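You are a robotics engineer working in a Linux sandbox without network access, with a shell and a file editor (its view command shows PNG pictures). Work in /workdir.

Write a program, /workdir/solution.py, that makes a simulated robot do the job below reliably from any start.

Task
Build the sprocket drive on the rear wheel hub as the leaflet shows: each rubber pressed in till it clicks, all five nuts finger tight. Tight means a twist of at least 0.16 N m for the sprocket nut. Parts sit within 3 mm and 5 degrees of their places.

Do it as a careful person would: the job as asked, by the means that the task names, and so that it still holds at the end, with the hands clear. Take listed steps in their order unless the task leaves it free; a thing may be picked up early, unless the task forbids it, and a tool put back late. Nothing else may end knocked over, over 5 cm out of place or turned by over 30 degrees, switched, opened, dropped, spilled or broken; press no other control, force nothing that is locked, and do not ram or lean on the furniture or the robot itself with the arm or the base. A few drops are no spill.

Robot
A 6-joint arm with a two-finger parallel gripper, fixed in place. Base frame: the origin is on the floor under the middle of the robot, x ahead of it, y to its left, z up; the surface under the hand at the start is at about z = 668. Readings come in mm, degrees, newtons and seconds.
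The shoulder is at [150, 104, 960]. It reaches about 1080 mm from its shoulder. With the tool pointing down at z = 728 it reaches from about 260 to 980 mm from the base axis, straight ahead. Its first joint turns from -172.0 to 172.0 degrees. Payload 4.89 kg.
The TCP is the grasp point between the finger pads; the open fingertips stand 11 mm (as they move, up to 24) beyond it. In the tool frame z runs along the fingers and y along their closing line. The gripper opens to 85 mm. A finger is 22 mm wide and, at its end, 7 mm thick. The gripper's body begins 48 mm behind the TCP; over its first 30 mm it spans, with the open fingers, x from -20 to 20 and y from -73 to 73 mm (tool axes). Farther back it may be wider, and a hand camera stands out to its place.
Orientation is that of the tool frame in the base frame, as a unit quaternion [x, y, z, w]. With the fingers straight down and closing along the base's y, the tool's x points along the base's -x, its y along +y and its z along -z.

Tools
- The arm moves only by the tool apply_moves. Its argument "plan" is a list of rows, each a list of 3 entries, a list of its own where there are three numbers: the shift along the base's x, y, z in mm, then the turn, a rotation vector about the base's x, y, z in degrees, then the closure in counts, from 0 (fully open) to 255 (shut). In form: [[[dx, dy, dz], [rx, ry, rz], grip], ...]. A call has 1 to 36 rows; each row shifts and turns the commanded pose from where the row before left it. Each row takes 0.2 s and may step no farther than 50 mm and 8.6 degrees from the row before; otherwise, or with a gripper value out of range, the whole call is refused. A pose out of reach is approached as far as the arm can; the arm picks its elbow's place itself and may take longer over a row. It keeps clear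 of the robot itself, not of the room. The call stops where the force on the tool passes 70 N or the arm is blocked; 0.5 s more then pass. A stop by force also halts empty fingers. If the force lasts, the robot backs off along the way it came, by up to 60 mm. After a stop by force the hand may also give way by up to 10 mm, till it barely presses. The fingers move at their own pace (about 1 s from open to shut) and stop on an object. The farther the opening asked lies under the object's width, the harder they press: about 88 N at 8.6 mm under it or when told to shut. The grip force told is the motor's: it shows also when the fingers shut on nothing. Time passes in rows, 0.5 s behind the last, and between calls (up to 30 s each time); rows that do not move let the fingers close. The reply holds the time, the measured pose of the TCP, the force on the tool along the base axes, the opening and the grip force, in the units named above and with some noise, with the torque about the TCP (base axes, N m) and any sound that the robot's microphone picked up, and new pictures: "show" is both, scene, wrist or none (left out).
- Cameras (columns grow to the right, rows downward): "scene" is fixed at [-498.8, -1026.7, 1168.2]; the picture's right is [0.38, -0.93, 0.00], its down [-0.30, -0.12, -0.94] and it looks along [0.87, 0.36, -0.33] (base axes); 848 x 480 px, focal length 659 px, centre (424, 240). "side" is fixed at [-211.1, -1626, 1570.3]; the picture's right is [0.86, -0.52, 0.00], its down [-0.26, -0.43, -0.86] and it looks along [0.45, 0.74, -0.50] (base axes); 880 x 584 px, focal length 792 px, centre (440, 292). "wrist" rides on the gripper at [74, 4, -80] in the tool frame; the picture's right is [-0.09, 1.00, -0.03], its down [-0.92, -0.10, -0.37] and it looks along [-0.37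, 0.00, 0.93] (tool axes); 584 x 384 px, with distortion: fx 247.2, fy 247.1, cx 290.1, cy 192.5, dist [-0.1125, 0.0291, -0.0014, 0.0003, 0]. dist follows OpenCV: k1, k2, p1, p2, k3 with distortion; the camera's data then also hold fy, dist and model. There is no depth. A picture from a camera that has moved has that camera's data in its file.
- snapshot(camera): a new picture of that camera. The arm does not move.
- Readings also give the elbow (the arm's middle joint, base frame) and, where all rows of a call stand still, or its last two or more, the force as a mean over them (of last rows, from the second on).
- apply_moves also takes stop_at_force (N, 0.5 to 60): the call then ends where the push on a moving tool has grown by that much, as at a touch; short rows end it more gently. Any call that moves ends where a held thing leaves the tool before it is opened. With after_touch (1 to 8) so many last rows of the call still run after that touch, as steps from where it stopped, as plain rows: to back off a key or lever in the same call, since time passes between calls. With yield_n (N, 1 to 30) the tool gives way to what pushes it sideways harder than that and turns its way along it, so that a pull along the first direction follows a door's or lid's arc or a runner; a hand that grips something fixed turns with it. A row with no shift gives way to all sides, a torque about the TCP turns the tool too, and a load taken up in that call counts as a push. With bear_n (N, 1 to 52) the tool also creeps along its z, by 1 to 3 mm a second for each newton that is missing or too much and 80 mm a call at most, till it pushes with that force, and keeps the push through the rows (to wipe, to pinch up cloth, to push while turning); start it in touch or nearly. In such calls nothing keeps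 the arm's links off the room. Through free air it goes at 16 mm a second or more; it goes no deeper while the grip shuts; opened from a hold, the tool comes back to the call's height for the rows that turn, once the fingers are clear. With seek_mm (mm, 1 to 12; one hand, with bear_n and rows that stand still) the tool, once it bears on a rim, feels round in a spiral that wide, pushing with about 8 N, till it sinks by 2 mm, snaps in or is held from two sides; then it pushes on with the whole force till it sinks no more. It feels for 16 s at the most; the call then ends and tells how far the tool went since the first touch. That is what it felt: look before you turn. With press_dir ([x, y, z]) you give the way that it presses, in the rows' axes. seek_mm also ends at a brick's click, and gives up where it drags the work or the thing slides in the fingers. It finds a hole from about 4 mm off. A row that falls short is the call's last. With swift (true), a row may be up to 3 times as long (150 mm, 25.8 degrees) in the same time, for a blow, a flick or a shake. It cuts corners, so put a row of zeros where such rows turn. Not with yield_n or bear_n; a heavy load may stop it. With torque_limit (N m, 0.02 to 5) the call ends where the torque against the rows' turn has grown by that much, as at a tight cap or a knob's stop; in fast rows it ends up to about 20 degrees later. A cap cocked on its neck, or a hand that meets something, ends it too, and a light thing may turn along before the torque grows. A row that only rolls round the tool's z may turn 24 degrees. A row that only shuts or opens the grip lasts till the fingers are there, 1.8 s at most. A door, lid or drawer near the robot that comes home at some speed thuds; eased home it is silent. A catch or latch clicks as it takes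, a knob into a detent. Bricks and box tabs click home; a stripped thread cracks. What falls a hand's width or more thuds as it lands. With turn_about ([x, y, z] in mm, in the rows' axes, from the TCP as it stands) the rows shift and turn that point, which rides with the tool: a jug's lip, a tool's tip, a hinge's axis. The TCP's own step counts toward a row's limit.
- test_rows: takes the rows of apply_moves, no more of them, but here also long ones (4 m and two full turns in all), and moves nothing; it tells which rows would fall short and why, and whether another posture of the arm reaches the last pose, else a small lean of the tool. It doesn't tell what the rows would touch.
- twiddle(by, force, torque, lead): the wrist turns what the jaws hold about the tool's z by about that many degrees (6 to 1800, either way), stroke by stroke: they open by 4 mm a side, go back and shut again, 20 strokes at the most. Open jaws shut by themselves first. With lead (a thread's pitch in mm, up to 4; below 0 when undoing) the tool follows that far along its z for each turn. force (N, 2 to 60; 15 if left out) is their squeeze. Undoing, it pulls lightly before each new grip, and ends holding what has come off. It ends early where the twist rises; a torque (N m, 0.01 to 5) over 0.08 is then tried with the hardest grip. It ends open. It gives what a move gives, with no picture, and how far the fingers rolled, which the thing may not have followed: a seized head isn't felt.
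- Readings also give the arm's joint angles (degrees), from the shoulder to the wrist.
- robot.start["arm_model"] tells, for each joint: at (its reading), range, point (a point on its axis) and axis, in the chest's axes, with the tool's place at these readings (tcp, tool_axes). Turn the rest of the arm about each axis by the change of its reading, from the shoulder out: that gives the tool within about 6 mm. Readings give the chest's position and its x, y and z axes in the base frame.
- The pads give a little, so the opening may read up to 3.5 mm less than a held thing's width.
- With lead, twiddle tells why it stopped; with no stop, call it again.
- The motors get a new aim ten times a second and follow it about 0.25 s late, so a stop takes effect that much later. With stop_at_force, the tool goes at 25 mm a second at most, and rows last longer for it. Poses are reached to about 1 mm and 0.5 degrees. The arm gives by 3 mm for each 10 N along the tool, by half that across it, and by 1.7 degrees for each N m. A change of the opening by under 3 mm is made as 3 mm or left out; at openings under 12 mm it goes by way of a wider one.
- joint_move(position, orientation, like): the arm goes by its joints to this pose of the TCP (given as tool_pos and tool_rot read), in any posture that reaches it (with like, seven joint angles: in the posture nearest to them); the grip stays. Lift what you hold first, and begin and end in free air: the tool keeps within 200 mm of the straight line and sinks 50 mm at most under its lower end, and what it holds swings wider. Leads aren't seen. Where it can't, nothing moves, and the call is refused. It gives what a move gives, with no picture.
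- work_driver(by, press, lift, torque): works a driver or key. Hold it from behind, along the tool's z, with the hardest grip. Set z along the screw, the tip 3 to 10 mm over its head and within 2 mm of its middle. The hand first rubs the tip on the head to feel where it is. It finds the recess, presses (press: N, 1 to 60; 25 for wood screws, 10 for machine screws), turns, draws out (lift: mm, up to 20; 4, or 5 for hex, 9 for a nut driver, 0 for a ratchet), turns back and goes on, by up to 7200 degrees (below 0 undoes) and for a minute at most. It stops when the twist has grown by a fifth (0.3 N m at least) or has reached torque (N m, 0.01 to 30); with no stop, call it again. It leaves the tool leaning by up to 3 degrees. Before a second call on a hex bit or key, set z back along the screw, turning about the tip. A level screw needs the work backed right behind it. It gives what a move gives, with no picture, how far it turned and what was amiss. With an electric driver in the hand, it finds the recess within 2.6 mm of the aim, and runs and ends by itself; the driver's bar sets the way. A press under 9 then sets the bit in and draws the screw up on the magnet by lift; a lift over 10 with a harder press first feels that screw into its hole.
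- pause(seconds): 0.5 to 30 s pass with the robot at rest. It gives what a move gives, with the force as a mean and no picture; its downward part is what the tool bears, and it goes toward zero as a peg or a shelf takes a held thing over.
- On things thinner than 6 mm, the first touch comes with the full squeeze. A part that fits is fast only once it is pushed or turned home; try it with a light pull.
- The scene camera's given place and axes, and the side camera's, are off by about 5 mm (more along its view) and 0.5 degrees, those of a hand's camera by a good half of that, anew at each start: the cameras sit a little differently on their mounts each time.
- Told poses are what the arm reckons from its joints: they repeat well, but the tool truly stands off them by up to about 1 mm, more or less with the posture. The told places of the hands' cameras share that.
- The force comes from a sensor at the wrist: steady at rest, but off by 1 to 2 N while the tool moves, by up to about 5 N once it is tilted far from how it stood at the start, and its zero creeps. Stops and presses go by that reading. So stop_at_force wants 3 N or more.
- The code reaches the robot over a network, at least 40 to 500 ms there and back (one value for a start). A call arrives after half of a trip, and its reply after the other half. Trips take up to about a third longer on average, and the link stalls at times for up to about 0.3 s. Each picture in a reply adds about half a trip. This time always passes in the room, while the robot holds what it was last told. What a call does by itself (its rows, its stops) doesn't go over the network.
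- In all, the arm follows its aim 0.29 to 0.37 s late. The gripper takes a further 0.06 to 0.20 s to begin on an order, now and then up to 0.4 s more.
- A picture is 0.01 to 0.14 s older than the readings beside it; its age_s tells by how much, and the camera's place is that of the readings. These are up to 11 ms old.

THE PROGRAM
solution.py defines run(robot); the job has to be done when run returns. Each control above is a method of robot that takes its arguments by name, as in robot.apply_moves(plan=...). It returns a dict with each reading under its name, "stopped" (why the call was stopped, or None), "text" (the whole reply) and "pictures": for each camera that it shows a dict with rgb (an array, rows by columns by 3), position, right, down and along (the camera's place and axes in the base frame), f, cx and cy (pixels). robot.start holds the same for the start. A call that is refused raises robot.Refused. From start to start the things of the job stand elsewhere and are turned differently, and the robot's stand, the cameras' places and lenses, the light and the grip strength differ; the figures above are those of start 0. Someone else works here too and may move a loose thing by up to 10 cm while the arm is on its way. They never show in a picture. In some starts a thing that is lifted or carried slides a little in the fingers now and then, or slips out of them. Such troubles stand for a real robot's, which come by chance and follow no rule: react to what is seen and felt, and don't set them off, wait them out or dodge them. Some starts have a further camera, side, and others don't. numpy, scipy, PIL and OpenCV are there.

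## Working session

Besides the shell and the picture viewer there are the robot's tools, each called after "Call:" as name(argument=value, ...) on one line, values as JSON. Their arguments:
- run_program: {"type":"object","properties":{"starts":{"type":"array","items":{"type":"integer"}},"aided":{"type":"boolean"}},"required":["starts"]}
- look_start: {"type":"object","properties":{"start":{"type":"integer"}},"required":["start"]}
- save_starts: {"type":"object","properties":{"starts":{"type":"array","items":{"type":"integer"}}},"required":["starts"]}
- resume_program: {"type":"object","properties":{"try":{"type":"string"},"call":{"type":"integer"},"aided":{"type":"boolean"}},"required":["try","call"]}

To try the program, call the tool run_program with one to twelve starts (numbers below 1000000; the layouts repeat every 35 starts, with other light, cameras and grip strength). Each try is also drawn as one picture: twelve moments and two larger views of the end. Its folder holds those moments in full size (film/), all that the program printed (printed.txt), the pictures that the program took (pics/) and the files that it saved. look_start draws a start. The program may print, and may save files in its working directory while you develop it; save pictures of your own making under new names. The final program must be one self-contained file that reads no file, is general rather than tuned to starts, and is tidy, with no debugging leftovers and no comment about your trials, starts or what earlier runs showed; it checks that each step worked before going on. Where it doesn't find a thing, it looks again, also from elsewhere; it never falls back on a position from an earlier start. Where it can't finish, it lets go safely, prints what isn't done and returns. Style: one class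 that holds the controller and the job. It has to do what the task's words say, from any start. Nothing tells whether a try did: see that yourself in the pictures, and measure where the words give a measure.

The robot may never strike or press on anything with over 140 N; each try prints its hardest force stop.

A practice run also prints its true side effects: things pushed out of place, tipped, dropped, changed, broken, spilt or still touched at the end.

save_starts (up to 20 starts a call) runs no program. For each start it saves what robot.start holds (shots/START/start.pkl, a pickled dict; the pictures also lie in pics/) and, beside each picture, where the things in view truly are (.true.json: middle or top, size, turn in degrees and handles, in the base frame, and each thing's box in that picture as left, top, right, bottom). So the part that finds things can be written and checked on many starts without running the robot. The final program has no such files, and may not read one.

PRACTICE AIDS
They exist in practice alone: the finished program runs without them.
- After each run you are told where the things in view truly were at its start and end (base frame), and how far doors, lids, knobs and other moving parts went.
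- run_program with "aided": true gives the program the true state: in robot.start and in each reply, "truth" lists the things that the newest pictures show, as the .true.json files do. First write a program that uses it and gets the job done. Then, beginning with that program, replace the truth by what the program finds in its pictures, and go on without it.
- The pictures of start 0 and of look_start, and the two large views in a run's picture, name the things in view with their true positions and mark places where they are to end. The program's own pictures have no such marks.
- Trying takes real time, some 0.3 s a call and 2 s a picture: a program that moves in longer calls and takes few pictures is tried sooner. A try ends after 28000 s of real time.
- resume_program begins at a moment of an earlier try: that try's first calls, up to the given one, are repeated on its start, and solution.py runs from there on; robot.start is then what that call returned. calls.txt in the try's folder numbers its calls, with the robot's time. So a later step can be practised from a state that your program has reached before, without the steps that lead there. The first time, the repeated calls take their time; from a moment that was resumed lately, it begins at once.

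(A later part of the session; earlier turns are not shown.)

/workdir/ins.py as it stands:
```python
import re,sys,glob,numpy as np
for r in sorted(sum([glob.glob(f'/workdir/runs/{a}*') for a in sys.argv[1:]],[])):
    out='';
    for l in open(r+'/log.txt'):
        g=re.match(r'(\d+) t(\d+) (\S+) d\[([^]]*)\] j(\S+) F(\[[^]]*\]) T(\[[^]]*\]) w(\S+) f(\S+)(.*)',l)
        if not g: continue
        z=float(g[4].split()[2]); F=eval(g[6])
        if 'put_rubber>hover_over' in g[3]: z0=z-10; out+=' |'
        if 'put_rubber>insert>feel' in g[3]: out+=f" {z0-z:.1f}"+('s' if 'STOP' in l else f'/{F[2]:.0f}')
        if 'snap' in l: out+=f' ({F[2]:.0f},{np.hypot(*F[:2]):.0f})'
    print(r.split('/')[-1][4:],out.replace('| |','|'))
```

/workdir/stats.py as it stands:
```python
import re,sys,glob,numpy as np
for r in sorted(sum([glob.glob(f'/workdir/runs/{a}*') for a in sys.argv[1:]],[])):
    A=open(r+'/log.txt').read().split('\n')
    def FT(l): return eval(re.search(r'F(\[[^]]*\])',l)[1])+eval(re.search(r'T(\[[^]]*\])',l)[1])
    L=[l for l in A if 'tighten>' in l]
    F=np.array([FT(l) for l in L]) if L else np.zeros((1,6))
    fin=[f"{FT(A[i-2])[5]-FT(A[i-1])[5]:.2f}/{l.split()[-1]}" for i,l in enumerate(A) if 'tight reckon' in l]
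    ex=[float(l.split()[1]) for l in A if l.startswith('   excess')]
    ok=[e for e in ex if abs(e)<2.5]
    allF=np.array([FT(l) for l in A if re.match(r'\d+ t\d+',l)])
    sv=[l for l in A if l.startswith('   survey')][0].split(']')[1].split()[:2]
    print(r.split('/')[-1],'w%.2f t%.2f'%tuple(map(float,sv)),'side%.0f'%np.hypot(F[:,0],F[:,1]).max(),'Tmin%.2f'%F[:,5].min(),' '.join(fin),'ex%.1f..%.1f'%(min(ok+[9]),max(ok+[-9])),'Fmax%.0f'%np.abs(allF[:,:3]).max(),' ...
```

Call:
run_program(starts=[163,198,199,195,209,181,122,125], aided=true)

```text
start 163: the program ran to its end; ended at 1983 s after 847 calls; force stops 0; side effects: none; picture: runs/027_start163/film.png
truly, at the start (base frame, mm): distance sleeve middle [506.0, -236.0, 665.0], turned 53.0 degrees; sprocket carrier middle [623.0, -334.0, 683.0], turned 6.0 degrees; rear sprocket middle [573.0, -634.0, 676.0], turned -104.0 degrees; wheel spacer middle [463.0, -293.0, 667.0], turned -33.0 degrees; cush rubber middle [604.0, -242.0, 671.0], turned -120.0 degrees; cush rubber middle [427.0, -528.0, 671.0], turned 154.0 degrees; cush rubber middle [262.0, -242.0, 671.0], turned 20.0 degrees; cush rubber middle [641.0, -121.0, 671.0], turned 172.0 degrees; cush rubber middle [309.0, -475.0, 671.0], turned 77.0 degrees; sprocket nut middle [358.0, -558.0, 666.0], turned 163.0 degrees; sprocket nut middle [308.0, -594.0, 666.0], turned -177.0 degrees; sprocket nut middle [477.0, -517.0, 666.0], turned 21.0 degrees; sprocket nut middle [458.0, -623.0, 666.0], turned 146.0 degrees; sprocket rest middle [575.0, -630.0, 667.0], turned -100.0 degrees; second input gear middle [392.0, -706.0, 666.0], turned -123.0 degrees
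truly, at the end (base frame, mm): distance sleeve middle [560.0, -448.0, 725.0], turned 50.0 degrees; sprocket carrier middle [560.0, -448.0, 734.0], turned -23.0 degrees; rear sprocket middle [560.0, -447.0, 740.0], turned -167.0 degrees; wheel spacer middle [561.0, -448.0, 762.0], turned -31.0 degrees; cush rubber middle [530.0, -422.0, 717.0], turned -13.0 degrees; cush rubber middle [527.0, -468.0, 717.0], turned -179.0 degrees; cush rubber middle [570.0, -486.0, 717.0], turned -45.0 degrees; cush rubber middle [600.0, -451.0, 717.0], turned 169.0 degrees; cush rubber middle [575.0, -411.0, 717.0], turned 137.0 degrees; sprocket nut middle [542.0, -492.0, 748.0], turned -58.0 degrees; sprocket nut middle [597.0, -480.0, 748.0], turned -53.0 degrees; sprocket nut middle [602.0, -423.0, 748.0], turned 132.0 degrees; sprocket nut middle [550.0, -401.0, 748.0], turned 130.0 degrees; sprocket nut middle [512.0, -444.0, 748.0], turned 123.0 degrees; hub leaflet middle [800.0, -419.0, 775.0], turned -95.0 degrees; sprocket rest middle [576.0, -630.0, 667.0], turned -100.0 degrees
Trying again: the sprocket slipped out of the fingers.
Trying again: the nut slipped out of the fingers.
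DRILL slackened 42
DRILL slackened 85
A nut had slackened; going round once more.
The sprocket drive is built.

start 198: the program ran to its end; ended at 1125 s after 457 calls; force stops 0; side effects: none; picture: runs/027_start198/film.png
truly, at the start (base frame, mm): distance sleeve middle [506.0, -236.0, 665.0], turned 53.0 degrees; sprocket carrier middle [623.0, -334.0, 683.0], turned 6.0 degrees; rear sprocket middle [573.0, -634.0, 676.0], turned -104.0 degrees; wheel spacer middle [463.0, -293.0, 667.0], turned -33.0 degrees; cush rubber middle [604.0, -242.0, 671.0], turned -120.0 degrees; cush rubber middle [427.0, -528.0, 671.0], turned 154.0 degrees; cush rubber middle [262.0, -242.0, 671.0], turned 20.0 degrees; cush rubber middle [641.0, -121.0, 671.0], turned 172.0 degrees; cush rubber middle [309.0, -475.0, 671.0], turned 77.0 degrees; sprocket nut middle [358.0, -558.0, 666.0], turned 163.0 degrees; sprocket nut middle [308.0, -594.0, 666.0], turned -177.0 degrees; sprocket nut middle [477.0, -517.0, 666.0], turned 21.0 degrees; sprocket nut middle [458.0, -623.0, 666.0], turned 146.0 degrees; sprocket nut middle [653.0, -445.0, 666.0], turned -45.0 degrees; knurled cover nut middle [742.0, -6.0, 770.0], turned 86.0 degrees; cylinder head leaflet middle [521.0, 173.0, 775.0], turned 82.0 degrees
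truly, at the end (base frame, mm): distance sleeve middle [560.0, -448.0, 725.0], turned 50.0 degrees; sprocket carrier middle [560.0, -448.0, 734.0], turned -22.0 degrees; rear sprocket middle [473.0, -607.0, 670.0], turned 38.0 degrees; wheel spacer middle [463.0, -293.0, 667.0], turned -33.0 degrees; cush rubber middle [575.0, -411.0, 717.0], turned -78.0 degrees; cush rubber middle [570.0, -486.0, 717.0], turned 82.0 degrees; cush rubber middle [530.0, -422.0, 717.0], turned 138.0 degrees; cush rubber middle [600.0, -451.0, 717.0], turned 158.0 degrees; cush rubber middle [527.0, -468.0, 717.0], turned 119.0 degrees; sprocket nut middle [358.0, -558.0, 666.0], turned 163.0 degrees; sprocket nut middle [308.0, -594.0, 666.0], turned -177.0 degrees; sprocket nut middle [368.0, -498.0, 666.0], turned 15.0 degrees; sprocket nut middle [458.0, -623.0, 666.0], turned 146.0 degrees; sprocket nut middle [565.0, -250.0, 666.0], turned -94.0 degrees; hub leaflet middle [800.0, -419.0, 775.0], turned -95.0 degrees; sprocket rest middle [574.0, -626.0, 667.0], turned -100.0 degrees
Trying again: the rubber is no longer where it was.
Trying again: the sprocket slipped out of the fingers.
Stopped: no sprocket was found.
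Not home: 1 x sprocket, 5 x nut, 1 x spacer

start 199: the program ran to its end; ended at 2259 s after 887 calls; force stops 0; side effects: none; picture: runs/027_start199/film.png
truly, at the start (base frame, mm): distance sleeve middle [668.0, -650.0, 737.0], turned 105.0 degrees; sprocket carrier middle [751.0, -220.0, 758.0], turned -49.0 degrees; rear sprocket middle [864.0, -627.0, 751.0], turned -33.0 degrees; wheel spacer middle [574.0, -689.0, 739.0], turned 15.0 degrees; cush rubber middle [598.0, -298.0, 744.0], turned -5.0 degrees; cush rubber middle [724.0, -337.0, 744.0], turned -70.0 degrees; cush rubber middle [698.0, -371.0, 744.0], turned 112.0 degrees; cush rubber middle [380.0, -372.0, 744.0], turned -160.0 degrees; cush rubber middle [551.0, -584.0, 744.0], turned 28.0 degrees; sprocket nut middle [573.0, -423.0, 738.0], turned -152.0 degrees; sprocket nut middle [641.0, -720.0, 738.0], turned -20.0 degrees; sprocket nut middle [598.0, -459.0, 738.0], turned 7.0 degrees; sprocket nut middle [898.0, -421.0, 738.0], turned -45.0 degrees; sprocket nut middle [692.0, -621.0, 738.0], turned -82.0 degrees
truly, at the end (base frame, mm): distance sleeve middle [761.0, -474.0, 808.0], turned 104.0 degrees; sprocket carrier middle [761.0, -474.0, 818.0], turned -81.0 degrees; rear sprocket middle [761.0, -474.0, 825.0], turned -81.0 degrees; wheel spacer middle [760.0, -474.0, 852.0], turned 19.0 degrees; cush rubber middle [733.0, -503.0, 799.0], turned 13.0 degrees; cush rubber middle [766.0, -434.0, 799.0], turned 5.0 degrees; cush rubber middle [725.0, -456.0, 799.0], turned -124.0 degrees; cush rubber middle [780.0, -509.0, 799.0], turned 136.0 degrees; cush rubber middle [800.0, -467.0, 799.0], turned 28.0 degrees; sprocket nut middle [712.0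, -482.0, 834.0], turned -99.0 degrees; sprocket nut middle [753.0, -523.0, 834.0], turned 91.0 degrees; sprocket nut middle [805.0, -496.0, 834.0], turned -20.0 degrees; sprocket nut middle [796.0, -439.0, 834.0], turned 99.0 degrees; sprocket nut middle [738.0, -430.0, 834.0], turned -90.0 degrees; hub leaflet middle [1010.0, -400.0, 867.0], turned -79.0 degrees; sprocket rest middle [859.0, -649.0, 739.0], turned -68.0 degrees
Trying again: the rubber is no longer where it was.
DRILL slackened 42
DRILL slackened 85
A nut had slackened; going round once more.
The sprocket drive is built.

start 195: the program ran to its end; ended at 1506 s after 654 calls; force stops 0; side effects: none; picture: runs/027_start195/film.png
truly, at the start (base frame, mm): distance sleeve middle [797.0, -388.0, 725.0], turned 37.0 degrees; sprocket carrier middle [681.0, -225.0, 744.0], turned -96.0 degrees; rear sprocket middle [700.0, -653.0, 737.0], turned -112.0 degrees; wheel spacer middle [428.0, -621.0, 727.0], turned 127.0 degrees; cush rubber middle [557.0, -254.0, 732.0], turned 22.0 degrees; cush rubber middle [506.0, -371.0, 732.0], turned 50.0 degrees; cush rubber middle [549.0, -493.0, 732.0], turned 99.0 degrees; cush rubber middle [567.0, -413.0, 732.0], turned 138.0 degrees; cush rubber middle [541.0, -189.0, 732.0], turned 124.0 degrees; sprocket nut middle [583.0, -581.0, 726.0], turned 136.0 degrees; sprocket nut middle [875.0, -638.0, 726.0], turned -73.0 degrees; sprocket nut middle [468.0, -465.0, 726.0], turned -123.0 degrees; sprocket nut middle [503.0, -582.0, 726.0], turned 177.0 degrees; sprocket nut middle [576.0, -705.0, 726.0], turned -34.0 degrees
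truly, at the end (base frame, mm): sprocket carrier middle [694.0, -448.0, 796.0], turned -91.0 degrees; rear sprocket middle [694.0, -448.0, 803.0], turned -90.0 degrees; wheel spacer middle [428.0, -621.0, 727.0], turned 127.0 degrees; cush rubber middle [659.0, -473.0, 779.0], turned 58.0 degrees; cush rubber middle [660.0, -423.0, 779.0], turned -123.0 degrees; cush rubber middle [708.0, -407.0, 779.0], turned -151.0 degrees; sprocket nut middle [737.0, -480.0, 811.0], turned 129.0 degrees; sprocket nut middle [875.0, -638.0, 726.0], turned -73.0 degrees; sprocket nut middle [641.0, -447.0, 811.0], turned -16.0 degrees; sprocket nut middle [738.0, -417.0, 811.0], turned -41.0 degrees; sprocket nut middle [679.0, -397.0, 811.0], turned -109.0 degrees; first input gear middle [632.0, -839.0, 726.0], turned -136.0 degrees; fourth output gear middle [629.0, -776.0, 726.0], turned -90.0 degrees; second input gear middle [555.0, -804.0, 726.0], turned -99.0 degrees; fourth input gear middle [683.0, -891.0, 726.0], turned -59.0 degrees; third output gear middle [573.0, -901.0, 726.0], turned -114.0 degrees
Trying again: the fingers did not close on the nut.
Trying again: the fingers did not close on the nut.
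Trying again: the fingers did not close on the nut.
Trying again: the fingers did not close on the nut.
Trying again: the fingers did not close on the nut.
Trying again: the fingers did not close on the nut.
Trying again: the fingers did not close on the nut.
Stopped: the same step went wrong again and again.
Not home: 1 x nut, 1 x spacer

start 209: the program ran to its end; ended at 1768 s after 850 calls; force stops 0; side effects: none; picture: runs/027_start209/film.png
truly, at the start (base frame, mm): distance sleeve middle [712.0, 268.0, 821.0], turned 40.0 degrees; sprocket carrier middle [433.0, 732.0, 842.0], turned -80.0 degrees; rear sprocket middle [854.0, 678.0, 832.0], turned -128.0 degrees; wheel spacer middle [301.0, 455.0, 823.0], turned -86.0 degrees; cush rubber middle [455.0, 574.0, 828.0], turned -50.0 degrees; cush rubber middle [406.0, 306.0, 828.0], turned -103.0 degrees; cush rubber middle [660.0, 358.0, 828.0], turned 158.0 degrees; cush rubber middle [650.0, 460.0, 828.0], turned 112.0 degrees; cush rubber middle [435.0, 440.0, 828.0], turned -145.0 degrees; sprocket nut middle [742.0, 527.0, 821.0], turned 91.0 degrees; sprocket nut middle [761.0, 448.0, 821.0], turned 129.0 degrees; sprocket nut middle [458.0, 402.0, 821.0], turned 128.0 degrees; sprocket nut middle [541.0, 378.0, 821.0], turned 141.0 degrees; sprocket nut middle [485.0, 506.0, 821.0], turned -35.0 degrees
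truly, at the end (base frame, mm): distance sleeve middle [643.0, 613.0, 890.0], turned 38.0 degrees; sprocket carrier middle [643.0, 613.0, 900.0], turned -83.0 degrees; rear sprocket middle [642.0, 614.0, 907.0], turned -155.0 degrees; wheel spacer middle [642.0, 613.0, 933.0], turned -90.0 degrees; cush rubber middle [651.0, 660.0, 881.0], turned -26.0 degrees; cush rubber middle [664.0, 570.0, 881.0], turned -83.0 degrees; cush rubber middle [600.0, 635.0, 881.0], turned -167.0 degrees; cush rubber middle [690.0, 620.0, 881.0], turned -174.0 degrees; cush rubber middle [608.0, 580.0, 881.0], turned -178.0 degrees; sprocket nut middle [686.0, 654.0, 916.0], turned -100.0 degrees; sprocket nut middle [695.0, 585.0, 916.0], turned -22.0 degrees; sprocket nut middle [617.0, 667.0, 916.0], turned -22.0 degrees; sprocket nut middle [632.0, 555.0, 916.0], turned -28.0 degrees; sprocket nut middle [584.0, 606.0, 916.0], turned 164.0 degrees; sprocket rest middle [863.0, 656.0, 822.0], turned -14.0 degrees; hub leaflet middle [626.0, 955.0, 942.0], turned -8.0 degrees
Trying again: the rubber is no longer where it was.
DRILL slackened 42
DRILL slackened 85
A nut had slackened; going round once more.
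The sprocket drive is built.

start 181: the program ran to its end; ended at 1690 s after 797 calls; force stops 0; side effects: none; picture: runs/027_start181/film.png
truly, at the start (base frame, mm): distance sleeve middle [685.0, -525.0, 684.0], turned -177.0 degrees; sprocket carrier middle [655.0, -174.0, 705.0], turned -47.0 degrees; rear sprocket middle [805.0, -562.0, 697.0], turned -111.0 degrees; wheel spacer middle [591.0, -302.0, 686.0], turned -158.0 degrees; cush rubber middle [652.0, -394.0, 691.0], turned -38.0 degrees; cush rubber middle [676.0, -287.0, 691.0], turned 163.0 degrees; cush rubber middle [526.0, -227.0, 691.0], turned 116.0 degrees; cush rubber middle [603.0, -470.0, 691.0], turned -127.0 degrees; cush rubber middle [749.0, -265.0, 691.0], turned 144.0 degrees; sprocket nut middle [670.0, -588.0, 685.0], turned 50.0 degrees; sprocket nut middle [539.0, -368.0, 685.0], turned 170.0 degrees; sprocket nut middle [641.0, -433.0, 685.0], turned -12.0 degrees; sprocket nut middle [633.0, -544.0, 685.0], turned 125.0 degrees; sprocket nut middle [673.0, -464.0, 685.0], turned 14.0 degrees; cylinder head leaflet middle [658.0, 233.0, 805.0], turned 51.0 degrees
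truly, at the end (base frame, mm): distance sleeve middle [769.0, -381.0, 752.0], turned -173.0 degrees; sprocket carrier middle [769.0, -382.0, 762.0], turned -16.0 degrees; rear sprocket middle [769.0, -382.0, 769.0], turned -88.0 degrees; wheel spacer middle [769.0, -382.0, 794.0], turned -152.0 degrees; cush rubber middle [780.0, -340.0, 743.0], turned 29.0 degrees; cush rubber middle [733.0, -358.0, 743.0], turned -158.0 degrees; cush rubber middle [735.0, -408.0, 743.0], turned 122.0 degrees; cush rubber middle [784.0, -422.0, 743.0], turned 145.0 degrees; cush rubber middle [812.0, -380.0, 743.0], turned 129.0 degrees; sprocket nut middle [754.0, -432.0, 778.0], turned -135.0 degrees; sprocket nut middle [812.0, -411.0, 778.0], turned 48.0 degrees; sprocket nut middle [716.0, -383.0, 778.0], turned -135.0 degrees; sprocket nut middle [751.0, -332.0, 778.0], turned 30.0 degrees; sprocket nut middle [811.0, -349.0, 778.0], turned 170.0 degrees; hub leaflet middle [995.0, -334.0, 805.0], turned -92.0 degrees; sprocket rest middle [805.0, -565.0, 686.0], turned -87.0 degrees
DRILL slackened 42
DRILL slackened 85
A nut had slackened; going round once more.
The sprocket drive is built.

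start 122: the program ran to its end; ended at 2055 s after 859 calls; force stops 0; side effects: none; picture: runs/027_start122/film.png
truly, at the start (base frame, mm): distance sleeve middle [508.0, -376.0, 719.0], turned -34.0 degrees; sprocket carrier middle [700.0, -331.0, 741.0], turned 126.0 degrees; rear sprocket middle [673.0, -757.0, 733.0], turned -175.0 degrees; wheel spacer middle [428.0, -666.0, 721.0], turned 78.0 degrees; cush rubber middle [578.0, -305.0, 727.0], turned -25.0 degrees; cush rubber middle [511.0, -552.0, 727.0], turned 139.0 degrees; cush rubber middle [503.0, -597.0, 727.0], turned 162.0 degrees; cush rubber middle [491.0, -433.0, 727.0], turned 38.0 degrees; cush rubber middle [508.0, -187.0, 727.0], turned 151.0 degrees; sprocket nut middle [554.0, -652.0, 720.0], turned -110.0 degrees; sprocket nut middle [322.0, -717.0, 720.0], turned 68.0 degrees; sprocket nut middle [546.0, -478.0, 720.0], turned -80.0 degrees; sprocket nut middle [382.0, -537.0, 720.0], turned 97.0 degrees; sprocket nut middle [523.0, -720.0, 720.0], turned 109.0 degrees
truly, at the end (base frame, mm): distance sleeve middle [640.0, -527.0, 793.0], turned -38.0 degrees; sprocket carrier middle [640.0, -527.0, 803.0], turned 118.0 degrees; rear sprocket middle [641.0, -528.0, 811.0], turned -170.0 degrees; wheel spacer middle [640.0, -527.0, 838.0], turned 78.0 degrees; cush rubber middle [683.0, -533.0, 783.0], turned -34.0 degrees; cush rubber middle [609.0, -497.0, 783.0], turned 81.0 degrees; cush rubber middle [659.0, -488.0, 783.0], turned -178.0 degrees; cush rubber middle [602.0, -548.0, 783.0], turned 46.0 degrees; cush rubber middle [648.0, -570.0, 783.0], turned 44.0 degrees; sprocket nut middle [688.0, -502.0, 820.0], turned -108.0 degrees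; sprocket nut middle [679.0, -565.0, 820.0], turned -55.0 degrees; sprocket nut middle [631.0, -474.0, 820.0], turned -50.0 degrees; sprocket nut middle [587.0, -520.0, 820.0], turned -61.0 degrees; sprocket nut middle [617.0, -575.0, 820.0], turned -64.0 degrees; hub leaflet middle [911.0, -571.0, 859.0], turned -95.0 degrees; sprocket rest middle [669.0, -747.0, 722.0], turned -104.0 degrees
DRILL slackened 42
DRILL slackened 85
A nut had slackened; going round once more.
The sprocket drive is built.

start 125: the program ran to its end; ended at 1681 s after 736 calls; force stops 0; side effects: none; picture: runs/027_start125/film.png
truly, at the start (base frame, mm): distance sleeve middle [797.0, -388.0, 725.0], turned 37.0 degrees; sprocket carrier middle [681.0, -225.0, 744.0], turned -96.0 degrees; rear sprocket middle [700.0, -653.0, 737.0], turned -112.0 degrees; wheel spacer middle [428.0, -621.0, 727.0], turned 127.0 degrees; cush rubber middle [557.0, -254.0, 732.0], turned 22.0 degrees; cush rubber middle [506.0, -371.0, 732.0], turned 50.0 degrees; cush rubber middle [549.0, -493.0, 732.0], turned 99.0 degrees; cush rubber middle [567.0, -413.0, 732.0], turned 138.0 degrees; cush rubber middle [541.0, -189.0, 732.0], turned 124.0 degrees; sprocket nut middle [583.0, -581.0, 726.0], turned 136.0 degrees; sprocket nut middle [875.0, -638.0, 726.0], turned -73.0 degrees; sprocket nut middle [468.0, -465.0, 726.0], turned -123.0 degrees; sprocket nut middle [503.0, -582.0, 726.0], turned 177.0 degrees; sprocket nut middle [576.0, -705.0, 726.0], turned -34.0 degrees; knurled cover nut middle [831.0, 38.0, 830.0], turned 90.0 degrees; cylinder head leaflet middle [616.0, 211.0, 843.0], turned 90.0 degrees
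truly, at the end (base frame, mm): distance sleeve middle [694.0, -448.0, 788.0], turned 43.0 degrees; sprocket carrier middle [694.0, -448.0, 796.0], turned -91.0 degrees; rear sprocket middle [694.0, -447.0, 803.0], turned -91.0 degrees; wheel spacer middle [694.0, -448.0, 826.0], turned 130.0 degrees; cush rubber middle [737.0, -448.0, 779.0], turned 21.0 degrees; cush rubber middle [707.0, -489.0, 779.0], turned -20.0 degrees; cush rubber middle [659.0, -473.0, 779.0], turned 143.0 degrees; cush rubber middle [660.0, -423.0, 779.0], turned 90.0 degrees; cush rubber middle [708.0, -407.0, 779.0], turned -127.0 degrees; sprocket nut middle [679.0, -397.0, 811.0], turned 117.0 degrees; sprocket nut middle [677.0, -498.0, 811.0], turned 54.0 degrees; sprocket nut middle [738.0, -417.0, 811.0], turned 3.0 degrees; sprocket nut middle [642.0, -447.0, 811.0], turned 114.0 degrees; sprocket nut middle [737.0, -480.0, 811.0], turned -144.0 degrees; hub leaflet middle [923.0, -408.0, 843.0], turned -89.0 degrees; sprocket rest middle [698.0, -658.0, 727.0], turned -111.0 degrees
Trying again: the rubber is no longer where it was.
The sprocket drive is built.
```

```bash
cd /workdir; python3 ins.py 027; python3 stats.py 027; n=$(grep -n "did not close" runs/027_start195/log.txt | head -1 | cut -d: -f1); sed -n "$((n-30)),$((n+22))p" runs/027_start195/log.txt | cut -c1-200
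```

```text
start122  | 13.2/3 (16,5) | 1.8s 11.8/5 (26,3) | 11.0/7 (26,7) | 11.6/5 (24,6) | 11.7/6 (17,5)
start125  | 11.3/7 (34,7) | 10.0/4 (26,6) | 9.5/7 (36,8) | 12.3/3 (35,6) | 10.0/6 (33,6)
start163  | 9.1/7 (51,8) | 11.6/4 (52,9) | 11.2/6 (51,10) | 8.9/7 (49,11) | 11.3/4 (49,9)
start181  | 12.3/3 (9,3) | 10.6/7 (17,3) | 10.2/10 (17,4) | 10.5/8 (9,3) | 11.5/7 (18,5)
start195  | 9.3/9 (17,4) | 12.1/4 (16,2) | 9.9/5 (17,3) | 11.3/4 (26,3) | 9.3/8 (16,4)
start198  | 8.9/7 (21,6) | 8.8/11 (30,5) | 9.7/7 (19,3) | 9.1/8 (28,6) | 11.5/3 (29,6)
start199  | 10.9/5 (16,4) | 11.0/6 (24,6) | 11.9/3 (24,4) | 10.9/5 (17,4) | 13.5/2 (16,3)
start209  | 11.7/4 (38,4) | 13.0/2 (49,0) | 11.2/4 (32,6) | 11.9/6 (42,4) | 11.2/2 (39,5)
027_start122 w1.01 t1.09 side5 Tmin-0.05 0.36/0.58 0.36/-0.04 0.38/0.87 0.48/0.36 0.40/0.76 0.44/0.29 0.40/-0.09 0.40/0.47 0.36/0.33 0.58/0.73 0.52/0.26 0.54/-0.12 0.59/0.44 0.67/0.30 0.71/0.70 ex-0.1..0.5 Fmax26 pop 0 stops 0 offers 10 5
027_start125 w1.00 t0.91 side6 Tmin-0.05 0.34/0.87 0.36/1.87 0.35/1.89 0.38/1.06 0.39/1.57 0.45/0.85 0.48/1.84 0.48/1.87 0.49/1.03 0.49/1.55 ex-0.3..0.2 Fmax36 pop 0 stops 0 offers 10 5
027_start163 w0.91 t0.89 side10 Tmin0.00 0.35/0.93 0.30/-0.06 0.31/1.03 0.32/0.32 0.32/0.32 0.30/0.71 0.39/-0.08 0.29/0.59 0.29/0.29 0.33/0.29 0.31/0.69 0.28/-0.12 0.30/0.56 0.28/0.26 0.27/0.27 ex-0.4..0.1 Fmax52 pop 0 stops 0 offers 9 5
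027_start181 w0.99 t1.00 side5 Tmin-0.03 0.32/1.61 0.37/1.21 0.37/-0.41 0.38/1.32 0.41/1.00 0.40/1.36 0.43/1.18 0.47/-0.92 0.50/1.29 0.48/0.97 0.45/1.33 0.47/1.15 0.40/-0.95 0.40/1.26 0.42/0.94 ex-0.4..0.4 Fmax18 pop 0 stops 0 offers 10 5
027_start195 w1.00 t0.92 side7 Tmin-0.03 0.26/0.81 0.39/1.51 0.39/1.59 0.46/0.58 ex0.1..0.6 Fmax26 pop 0 stops 0 offers 8 4
027_start198 w0.91 t0.89 side0 Tmin0.00  ex0.0..0.3 Fmax30 pop 0 stops 0 offers 7 0
027_start199 w0.93 t1.04 side7 Tmin-0.04 0.40/0.78 0.37/0.19 0.40/0.98 0.34/0.49 0.32/0.10 0.41/0.52 0.42/0.13 0.40/0.61 0.52/0.46 0.47/0.07 0.59/0.49 0.64/0.10 0.38/0.58 0.69/0.43 0.62/0.04 ex-0.8..0.2 Fmax24 pop 0 stops 0 offers 9 5
027_start209 w1.12 t1.02 side5 Tmin-0.11 0.35/1.34 0.34/1.25 0.36/0.95 0.40/0.84 0.42/1.24 0.45/1.11 0.40/1.22 0.43/0.43 0.36/0.81 0.33/1.21 0.35/1.08 0.33/1.19 0.26/0.39 0.44/0.78 0.34/1.18 ex-1.2..0.1 Fmax49 pop 0 stops 0 offers 9 5
552 t1255 tighten>nip_up d[-16.84  49.93  49.42] j85.3 F[1.7, -1.7, -0.3] T[0.04, -0.11, 0.01] w16.7 f61.7  
553 t1256 tighten>nip_up d[-16.24  50.43  49.42] j101.0 F[1.5, -2.5, -0.4] T[0.02, -0.05, -0.01] w16.7 f61.6  
554 t1258 tighten>nip_up d[-16.44  50.53  49.22] j117.1 F[0.1, -0.2, -0.1] T[0.03, -0.04, 0.01] w16.7 f61.8  
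555 t1259 tighten>nip_up d[-16.14  50.53  49.32] j133.0 F[0.1, -0.2, 0.1] T[0.0, -0.08, 0.0] w16.7 f61.6  
556 t1261 tighten>nip_up d[-15.64  50.53  49.22] j148.8 F[1.5, -0.9, 0.1] T[0.04, 0.0, 0.22] w16.7 f62.2  
557 t1262 tighten>grip d[-16.64  50.63  49.12] j149.2 F[0.3, -1.1, -0.3] T[0.15, 0.03, 0.0] w25.9 f0.1  
558 t1266 tighten>stroke>follow d[-15.04  50.33  49.22] j-150.1 F[0.1, -0.2, -0.7] T[0.03, 0.0, -0.01] w25.9 f0.1  
559 t1268 tighten>grip d[-15.24  50.33  49.22] j-150.1 F[-0.4, -1.4, -0.5] T[0.13, 0.07, 0.02] w16.7 f61.5  
560 t1269 tighten>nip_up d[-15.24  50.23  49.22] j-143.2 F[-1.8, 0.3, 1.0] T[0.09, -0.08, 0.46] w16.7 f61.5  
561 t1271 tighten>grip d[-15.24  50.23  49.22] j-142.1 F[-0.4, -0.5, 0.0] T[0.07, -0.07, 0.0] w25.9 f0.0  
   tight reckon 0.58
562 t1273 press_home>press>change_opening>travel>follow d[-15.24  50.43  81.12] j-142.3 F[0.2, -0.4, -0.5] T[0.06, 0.02, -0.01] w25.9 f0.2  
563 t1276 press_home>press>travel>follow d[-16.24  50.53  82.02] j-143.1 F[0.2, -0.7, -0.1] T[0.11, 0.01, 0.0] w0.0 f50.0  
564 t1277 press_home>press>settle>follow d[-16.34  50.53  83.02] j-143.2 F[0.0, -0.1, -0.3] T[0.02, -0.01, -0.01] w0.0 f49.1  
565 t1281 press_home>press>feel d[-16.24  49.93  57.32] j-143.3 F[0.1, -1.2, 1.7] T[0.09, 0.0, 0.0] w0.0 f51.7 STOP stopped in row 17: the force on the tool changed by as much as was asked; the comman
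566 t1282 press_home>press>rise d[-16.34  50.33  62.62] j-143.3 F[0.0, -0.5, -0.9] T[0.06, -0.02, 0.0] w0.0 f50.1  
   excess 0.6 clicked False
567 t1286 put_nut>take>locate>visit>look_round>travel>follow d[-126.54 -297.07   87.62] j-85.3 F[0.2, -0.3, -0.4] T[0.05, 0.02, 0.0] w85.3 f0.0  
   look v080 put_nut>take>locate>visit>look_round>look
569 t1293 put_nut>take>locate>visit>look_round>travel>follow d[-126.44 -297.07   87.82] j84.8 F[0.2, -0.5, -0.1] T[0.08, 0.03, 0.0] w85.3 f0.1  
   look v081 put_nut>take>locate>visit>look_round>look
   measure nut q0.74 d[ -63.1  -390.    -50.71] a12.4 lean[-0. -0.] err[-243.96 -199.93    0.99] yaw-73.0 tilt0
   likeness nut 0.58
571 t1299 put_nut>take>pick>travel>follow d[ -65.14 -386.37   10.62] j-5.5 F[0.1, -0.5, -0.1] T[0.07, 0.0, -0.01] w40.8 f0.1  
   look v082 put_nut>take>pick>look
   measure nut q0.52 d[ -63.53 -391.53  -51.66] a16.8 lean[-0. -0.] err[-244.39 -201.45    0.05] yaw-73.0 tilt0
573 t1300 put_nut>take>pick>seize>settle>follow d[ -65.54 -388.27   10.82] j-6.1 F[0.2, -0.2, -0.2] T[0.04, 0.02, -0.03] w28.9 f0.1  
574 t1306 put_nut>take>pick>seize>feel d[ -65.64 -388.27  -35.28] j-6.1 F[-0.1, -0.6, -0.1] T[0.08, -0.02, 0.01] w28.9 f0.0  
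575 t1308 put_nut>take>pick>seize>grip d[ -65.64 -388.17  -35.28] j-6.1 F[-0.1, -0.2, -0.1] T[0.02, -0.03, -0.01] w24.8 f62.1  
576 t1310 put_nut>take>pick>seize>grip d[ -65.64 -388.17  -35.28] j-6.1 F[-0.3, -0.3, 0.0] T[0.06, -0.05, 0.01] w28.4 f0.1  
PRINT Trying again: the fingers did not close on the nut.
577 t1314 put_nut>take>locate>visit>look_round>travel>follow d[-128.14 -294.57   87.92] j-85.0 F[-0.1, -0.4, -0.6] T[0.07, -0.03, -0.01] w85.3 f0.1  
   look v083 put_nut>take>locate>visit>look_round>look
579 t1320 put_nut>take>locate>visit>look_round>travel>follow d[-128.04 -294.67   88.02] j84.8 F[-0.3, -0.2, -0.8] T[0.03, -0.05, -0.01] w85.3 f0.1  
   look v084 put_nut>take>locate>visit>look_round>look
   measure nut q0.74 d[ -64.13 -390.6   -49.38] a53.9 lean[-0. -0.] err[-244.99 -200.52    2.33] yaw-73.0 tilt0
   likeness nut 0.57
581 t1330 put_nut>take>pick>travel>follow d[ -62.74 -382.07    7.82] j-150.2 F[0.7, -0.7, -1.2] T[-0.03, 0.09, -0.1] w41.3 f0.1  
582 t1331 put_nut>take>pick>travel>follow d[ -62.84 -382.17    8.12] j-150.2 F[0.6, -0.5, -1.1] T[-0.05, 0.08, -0.09] w41.3 f0.1  
   look v085 put_nut>take>pick>look
   measure nut q0.70 d[ -62.93 -391.55  -51.66] a4.1 lean[-0.  0.] err[-243.79 -201.48    0.05] yaw-73.0 tilt0
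584 t1333 put_nut>take>pick>seize>settle>follow d[ -62.34 -382.37    8.22] j-149.8 F[0.9, -0.6, -1.6] T[-0.08, 0.11, -0.12] w29.2 f0.0  
585 t1334 put_nut>take>pick>seize>settle d[ -62.34 -382.37    8.22] j-149.8 F[0.7, -0.5, -1.4] T[-0.08, 0.09, -0.11] w29.2 f0.1  
586 t1335 put_nut>take>pick>seize>settle d[ -62.34 -382.37    8.22] j-149.8 F[0.7, -0.6, -1.2] T[-0.05, 0.08, -0.09] w29.2 f0.0  
587 t1336 put_nut>take>pick>seize>settle d[ -62.34 -382.37    8.22] j-149.8 F[0.7, -0.5, -1.3] T[-0.07, 0.09, -0.1] w29.2 f0.0  
588 t1342 put_nut>take>pick>seize>feel d[ -62.14 -381.97  -35.58] j-149.8 F[1.5, -1.4, -0.7] T[0.08, 0.16, -0.18] w29.2 f0.1  
589 t1344 put_nut>take>pick>seize>grip d[ -62.14 -381.97  -35.58] j-149.8 F[1.2, -1.4, -1.0] T[0.05, 0.14, -0.16] w24.8 f62.1  
590 t1345 put_nut>take>pick>seize>grip d[ -62.14 -381.97  -35.58] j-149.8 F[1.3, -1.1, -1.1] T[0.01, 0.15, -0.17] w28.4 f0.1  
PRINT Trying again: the fingers did not close on the nut.
591 t1349 put_nut>take>locate>visit>look_round>travel>follow d[-128.04 -295.97   88.62] j-85.2 F[0.0, -0.3, 0.0] T[0.06, -0.01, 0.0] w84.8 f0.1  
   look v086 put_nut>take>locate>visit>look_round>look
593 t1356 put_nut>take>locate>visit>look_round>travel>follow d[-128.34 -296.17   88.32] j85.0 F[0.4, -0.4, -0.7] T[0.06, 0.05, 0.0] w84.8 f0.0  
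   look v087 put_nut>take>locate>visit>look_round>look
```

```bash
cd /workdir && cat src/f_find.py
```

```text
    # ------------------------------------------------------------ the hub and the bench

    def find_hub(self):
        """Sweeps over the bench at the start's height till the hub is seen from two places."""
        scene = self.robot.start["pictures"]["scene"]
        eye, along = np.array(scene["position"]), np.array(scene["along"])
        level = self.ceiling - 300.0
        aim = eye + along * (level - 100 - eye[2]) / along[2]
        for radius, offset in product((700, 500), (0, -25, 25, -50, 50, -75, 75, -100, 100)):
            angle = np.clip(bearing(aim - ARM.root) + offset, -120, 120)
            view = self.look_from(at_height(ARM.root + radius * heading(angle), self.ceiling))
            score, centre, _, size = spot_hub(view, at_height(self.position, level), 350,
                                              1.035 ** np.arange(-14, 15))
            if score < 0.45:
                continue
            views, sights = [], []
            for side in (-90, 90):
                place = centre + 70 * heading(bearing(centre - ARM.root) + side)
                view = self.look_from(at_height(place, self.ceiling))
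                score, point, pocket, seen = spot_hub(view, centre, 200, size * 1.02 ** np.arange(-3, 4))
                if score > 0.45:
                    views.append(view)
                    sights.append((view.position, point))
            if len(sights) == 2:
                self.hub, self.pocket = crossing(sights), pocket
                self.wide = seen * (view.position[2] - self.hub[2]) / (view.position[2] - level)
                return views
        raise RuntimeError("the hub was not found")

    def measure_hub(self, views):
        """Looks at the hub from all round: its pose and size, and the camera's own error."""
        above = self.hub + 120 * UP
        outward = bearing(self.hub - ARM.root)
        views = views + [self.look_from(above + 70 * heading(outward + side)) for side in (100, -100)]
        views += [self.look_from(above, roll) for roll in (-135, -45, 45, 135)]
        guess = np.r_[self.hub, self.pocket, self.wide, 1.0, self.mount]
        slack = np.r_[9, 9, 9, 3, 0.05, 1e-4, 3, 3, 1e-4, 0.4, 0.4, 0.4]
        guess, _ = fit(hub_shape, guess, slack, views, (10, 8, 5, 3, 2), calibrate=True)
        guess[5], slack[5] = axle_scale(views, guess[:3], guess[4]), 0.02
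        values, support = fit(hub_shape, guess, slack, views, (2, 1.5, 1.5), calibrate=True)
        if support < 0.5:
            raise RuntimeError("the hub could not be measured")
        self.hub, (self.pocket, self.wide, self.tall), self.mount = values[:3], values[3:6], values[6:]
        self.white = tint(colour_at(views, circle(self.hub, 60 * self.wide)[:, :3]))

    def touch(self, point, doubt):
        """Feels with the shut fingers for the surface near this point; gives its height."""
        self.opening = 0.0
        self.travel(facing(point + UP * (tip_length(0.0) + doubt + 10)))
        self.grip(0.0)
        if not self.feel(2 * doubt + 10, 4.0):
            raise RuntimeError("no surface was felt where the pictures show one")
        return self.position[2] - tip_length(0.0)

    def measure_workplace(self):
        """Finds the hub by sight, and the heights of its axle and of the bench by touch."""
        self.measure_hub(self.find_hub())
        self.axle = self.hub + UP * AXLE.height * self.tall
        error = self.touch(self.axle, 15.0) - self.axle[2]
        self.hub, self.axle = self.hub + error * UP, self.axle + error * UP
        self.mount[2] -= error
        self.bench = self.hub[2] - HUB.face * self.tall
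        self.grid = level_grid(at_height(self.hub, self.bench), 760.0, CELL)
        self.bare, self.was_bare = np.zeros((2, *self.grid.shape[:2]), bool)
        self.towers = np.zeros(self.grid.shape[:2], np.float32)
        self.built = [(self.hub, HUB.flange * self.wide), (self.axle, AXLE.radius * self.wide)]
        self.draw_relief()
        self.survey()
        self.bench = self.touch(self.free_spot(20.0, self.hub), 5.0)

    def survey(self):
        """Looks over the whole bench and round the hub, maps it and notes where parts seem to lie."""
        self.opening = OPEN
        reach, outward = apart(self.hub, ARM.root), bearing(self.hub - ARM.root) + self.shift
        arcs = {340: range(-40, 31, 35), 580: range(44, -45, -22), 840: range(-30, 31, 12)}
        views = [self.look_from(at_height(ARM.root + radius * heading(outward + angle), self.bench + 375))
                 for radius, angles in arcs.items() for angle in angles]
        before_hub = (abs(apart(self.grid, self.hub) - 200) < 70) & (apart(self.grid, ARM.root) < reach)
        self.bench_tint = tint(colour_at(views, self.grid[before_hub][::7]))
        views += [self.look_inward(self.hub + 60 * heading(side) + 130 * UP, side)
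                  for side in outward + np.array([35, 125, 215, 305])]
        self.map_bench(views, self.hub, np.inf)
        self.towers[:] = 0
        self.hints = {kind: self.sightings(kind, views, 320) for kind in LARGE}
        self.loose = {kind: places[0] for kind, places in self.hints.items() if places}
        known = apart(self.grid, self.hub) < 1.5 * HUB.flange * self.wide
        for kind, place in self.loose.items():
            known |= apart(self.grid, place) < PARTS[kind].radius * self.wide + 10
        self.towers = tall_things(self.grid, self.bare, known)
        self.hints.update({kind: self.sightings(kind, views, 320) for kind in PARTS if kind not in LARGE})
        self.draw_relief()

    # ------------------------------------------------------------ finding parts

    def level(self, kind):
        """How high the top of a part lies as it is laid out."""
        size = PARTS[kind]
        return self.bench + (size.height + getattr(size, "rest", 0.0)) * self.tall

    def coloured(self, kind, views, top):
        size = PARTS[kind]
        radius = size.bore + min(0.6 * (size.radius - size.bore), 6.0)
        colours = [colour_at([view], circle(top, radius * self.wide)[:, :3]) for view in views]
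        least_glare = min(colours, key=lambda colour: colour.sum() or np.inf)
        return has_colour(kind, least_glare, self.white)

    def may_lie_at(self, kind, top):
        taken = [(self.hub, HUB.flange)]
        taken += [(place, PARTS[k].radius) for k, place in self.loose.items() if kind not in LARGE]
        taken += [(place, 10.0) for place in self.strangers or [] if kind == "sleeve"]
        return (all(apart(top, centre) > radius * self.wide for centre, radius in taken)
                and self.height_at(self.towers, top[None])[0] < 100)

    def footprint(self, kind, top):
        """How well the map suits a small part at this place: bare round it, and not under it."""
        if kind in LARGE:
            return 0.0
        radius = PARTS[kind].radius * self.wide
        under, around = (self.height_at(self.bare, circle(top, r)[:, :3]).mean()
                         for r in (0.4 * radius, radius + 6))
        return 0.5 * around - 0.2 * under

    def sightings(self, kind, views, half):
        """The places on the bench at which the views seem to show such a part, likeliest first."""
        found = []
        for view in views:
            centre = at_height(view.position - view.tool_axes @ CAMERA, self.level(kind))
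            reach = min(half, view.position[2] - centre[2])
            spots = spot_parts(view, kind, centre, reach, self.wide, self.tall)
            found += [(score, top) for score, top, _ in spots
                      if score > 0.4 and self.may_lie_at(kind, top) and self.coloured(kind, [view], top)]

        def likelihood(top):
            scores = sorted(score for score, other in found if apart(top, other) < 4.0)
            remoteness = max(apart(top, self.hub) - (0 if kind == "sleeve" else 480), 0)
            return scores[-1] + 0.3 * sum(scores[-2:-1]) + self.footprint(kind, top) - 0.002 * remoteness

        places = []
        for top in sorted((top for _, top in found), key=likelihood, reverse=True):
            if all(apart(top, place) > 15 for place in places):
                places.append(top)
        return places

    def look_round(self, place):
        """Two pictures of a place from opposite sides, such that the hub does not hide it."""
        self.opening = OPEN
        if apart(place, self.hub) < 150:
            outward = bearing(place - self.hub) + 4 * self.shift
            return [self.look_inward(place + 140 * UP, outward + side) for side in (-70, 70)]
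        first = np.copysign(85.0, self.reading["joint angles"][-1])
        return [self.look_from(place + 140 * UP, roll + 8 * self.shift) for roll in (first, -first)]

    def measure(self, kind, views, top, half, rise=0.01, lean=0.001):
        """The best fit of an upright part within half of top; rise and lean are its slack."""
        def shape(values):
            outline, solids = part_outline(kind, values, self.wide, self.tall)
            return outline, solids + self.solids

        best = Record(kind=kind, top=top, angle=0.0, lean=np.zeros(2), quality=0.0)
        for view in views:
            spots = spot_parts(view, kind, top, half, self.wide, self.tall)
            for _, spot, angle in [s for s in spots if s[0] > 0.2 and apart(s[1], top) < half][:1]:
                values, _ = fit(shape, np.r_[spot, angle, 0, 0], [2, 2, rise, 5, lean, lean], views)
                outline, solids = shape(values)
                quality = min(agreement(views, ring, solids).mean() for ring in np.split(outline, [36]))
                if quality > best.quality:
                    best.top, best.angle, best.lean = values[:3], values[3], values[4:]
                    best.quality = quality
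        return best

    def likeness(self, part, views):
        """How much a fit looks like the part: its colour, clear edges, its sizes, no gear's teeth."""
        if not self.coloured(part.kind, views, part.top):
            return 0.0
        if part.kind in LARGE:
            return part.quality + 0.05
        radius = PARTS[part.kind].radius * self.wide
        rings = [circle(part.top, radius + gap, count=72) for gap in (2.5, 4.0, 6.0, 8.0)]
        teeth = max((agreement(views, ring, self.solids) < -0.25).mean() for ring in rings)
        support, misfit = proportions(part, views, self.wide, self.tall)
        return (part.quality + support) / 2 - 0.25 * misfit - 1.5 * max(teeth - 0.25, 0.0)

    def recognise(self, kind, views, place, levels=None):
        """The part of this kind that stands near place, if there is one."""
        for level in levels or {self.level(kind), self.bench + PARTS[kind].height * self.tall}:
            part = self.measure(kind, views, at_height(place, level), 8.0 if levels else 20.0, rise=2.0)
            if abs(part.top[2] - level) < 3.5 and self.likeness(part, views) > 0.55:
                part.top[2] = level
                part.inverted = (kind == "rubber"
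                                 and not any(shows_bush(view, part.top, self.wide) for view in views))
                return part
        return None

    def find_on_hub(self, kind):
        """A dropped part that stands on what has been built so far, if there is one."""
        views = [self.look_from(self.axle + 60 * UP, roll) for roll in (-120, 0, 120)]
        levels = {round(top[2] + PARTS[kind].height * self.tall, 1) for top, _ in self.built}
        for level, view in product(levels, views):
            spots = spot_parts(view, kind, at_height(self.hub, level), 70, self.wide, self.tall)
            for score, top, _ in spots:
                if score > 0.4 and all(np.linalg.norm(top - other) > 8 for other, _ in self.built):
                    part = self.recognise(kind, views, top, [level])
                    if part:
                        return part
        return None

    def newcomers(self, kind, near, reach):
        """Places that were bare and now hold something of about this part's size, likeliest first."""
        new = cv2.morphologyEx(np.uint8(self.was_bare & ~self.bare), cv2.MORPH_OPEN, np.ones((3, 3)))
        _, _, stats, cells = cv2.connectedComponentsWithStats(new)
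        size = PARTS[kind]
        misfits = abs(np.log(stats[1:, cv2.CC_STAT_AREA] * CELL ** 2 / (2.5 * size.radius * size.height)))
        places = [at_height(self.grid[0, 0, :2] + CELL * cells[1 + k], self.level(kind))
                  for k in np.argsort(misfits) if misfits[k] < 1.3]
        return [place for place in places if apart(place, near) < reach and self.may_lie_at(kind, place)]

    def find_fallen(self, kind, near):
        """A small part that has come to lie on its side near this place, if there is one."""
        size = PARTS[kind]
        for place in self.newcomers(kind, near, 130.0)[:2]:
            views = [self.look_from(place + 90 * UP, roll) for roll in (-135, -45, 45, 135)]
            self.map_bench(views, place, 60.0)
            for place in self.newcomers(kind, place, 25.0):
                if any(self.recognise(other, views, place) for other in PARTS if other not in LARGE):
                    self.was_bare &= apart(self.grid, place) > 25
                    continue
                middle = at_height(place, self.bench + size.radius * self.wide)
                score, middle, angle = spot_lying(views, kind, middle, self.wide, self.tall)
                colour = colour_at(views, circle(middle, 3.0)[:, :3])
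                if score > 0.4 and has_colour(kind, colour, self.white):
                    return Record(kind=kind, top=middle + UP * size.height * self.tall / 2, angle=angle)
        return None

    def visit(self, kind, place):
        """Looks closely for a part at a place, and notes those that stand round about instead."""
        views = self.look_round(place)
        self.map_bench(views, place, 130.0)
        self.draw_relief()
        part = self.recognise(kind, views, place)
        for other in [] if part else self.sightings(kind, views, 150)[:3]:
            rank = 0 if self.recognise(kind, views, other) else len(self.hints[kind])
            self.hints[kind].insert(rank, other)
        if not part:
            over_hub = kind in self.fallen and apart(place, self.hub) < 1.5 * HUB.radius * self.wide
            return self.find_on_hub(kind) if over_hub else None
        if kind in LARGE:
            self.loose[kind] = part.top
        if kind == "sleeve" and self.strangers is None:
            self.strangers = [other for other in self.hints[kind] if apart(other, part.top) > 120]
            self.hints[kind] = []
        return part

    def locate(self, kind):
        """Follows up the hints till it has such a part before it; looks over the bench anew if not."""
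        for self.shift, visits in ((0.0, 7), (7.0, 14), (-7.0, 24)):
            visited = []
            if self.shift:
                self.survey()
                self.hints[kind][2:2] = self.newcomers(kind, self.hub, np.inf)[:4] + [self.hub]
                self.fallen.setdefault(kind, np.zeros(3))
            while self.hints[kind] and len(visited) < visits:
                place = self.hints[kind].pop(0)
                if all(apart(place, other) > 15 for other in visited):
                    part = self.visit(kind, place)
                    if part:
                        return part
                    visited.append(place)
                    fallen = kind in self.fallen and kind not in LARGE and self.find_fallen(kind, place)
                    if fallen:
                        self.stand_up(fallen)
                        visited = [old for old in visited[:-1] if apart(old, self.hints[kind][0]) > 15]
        raise LookupError(f"no {kind} was found")
```

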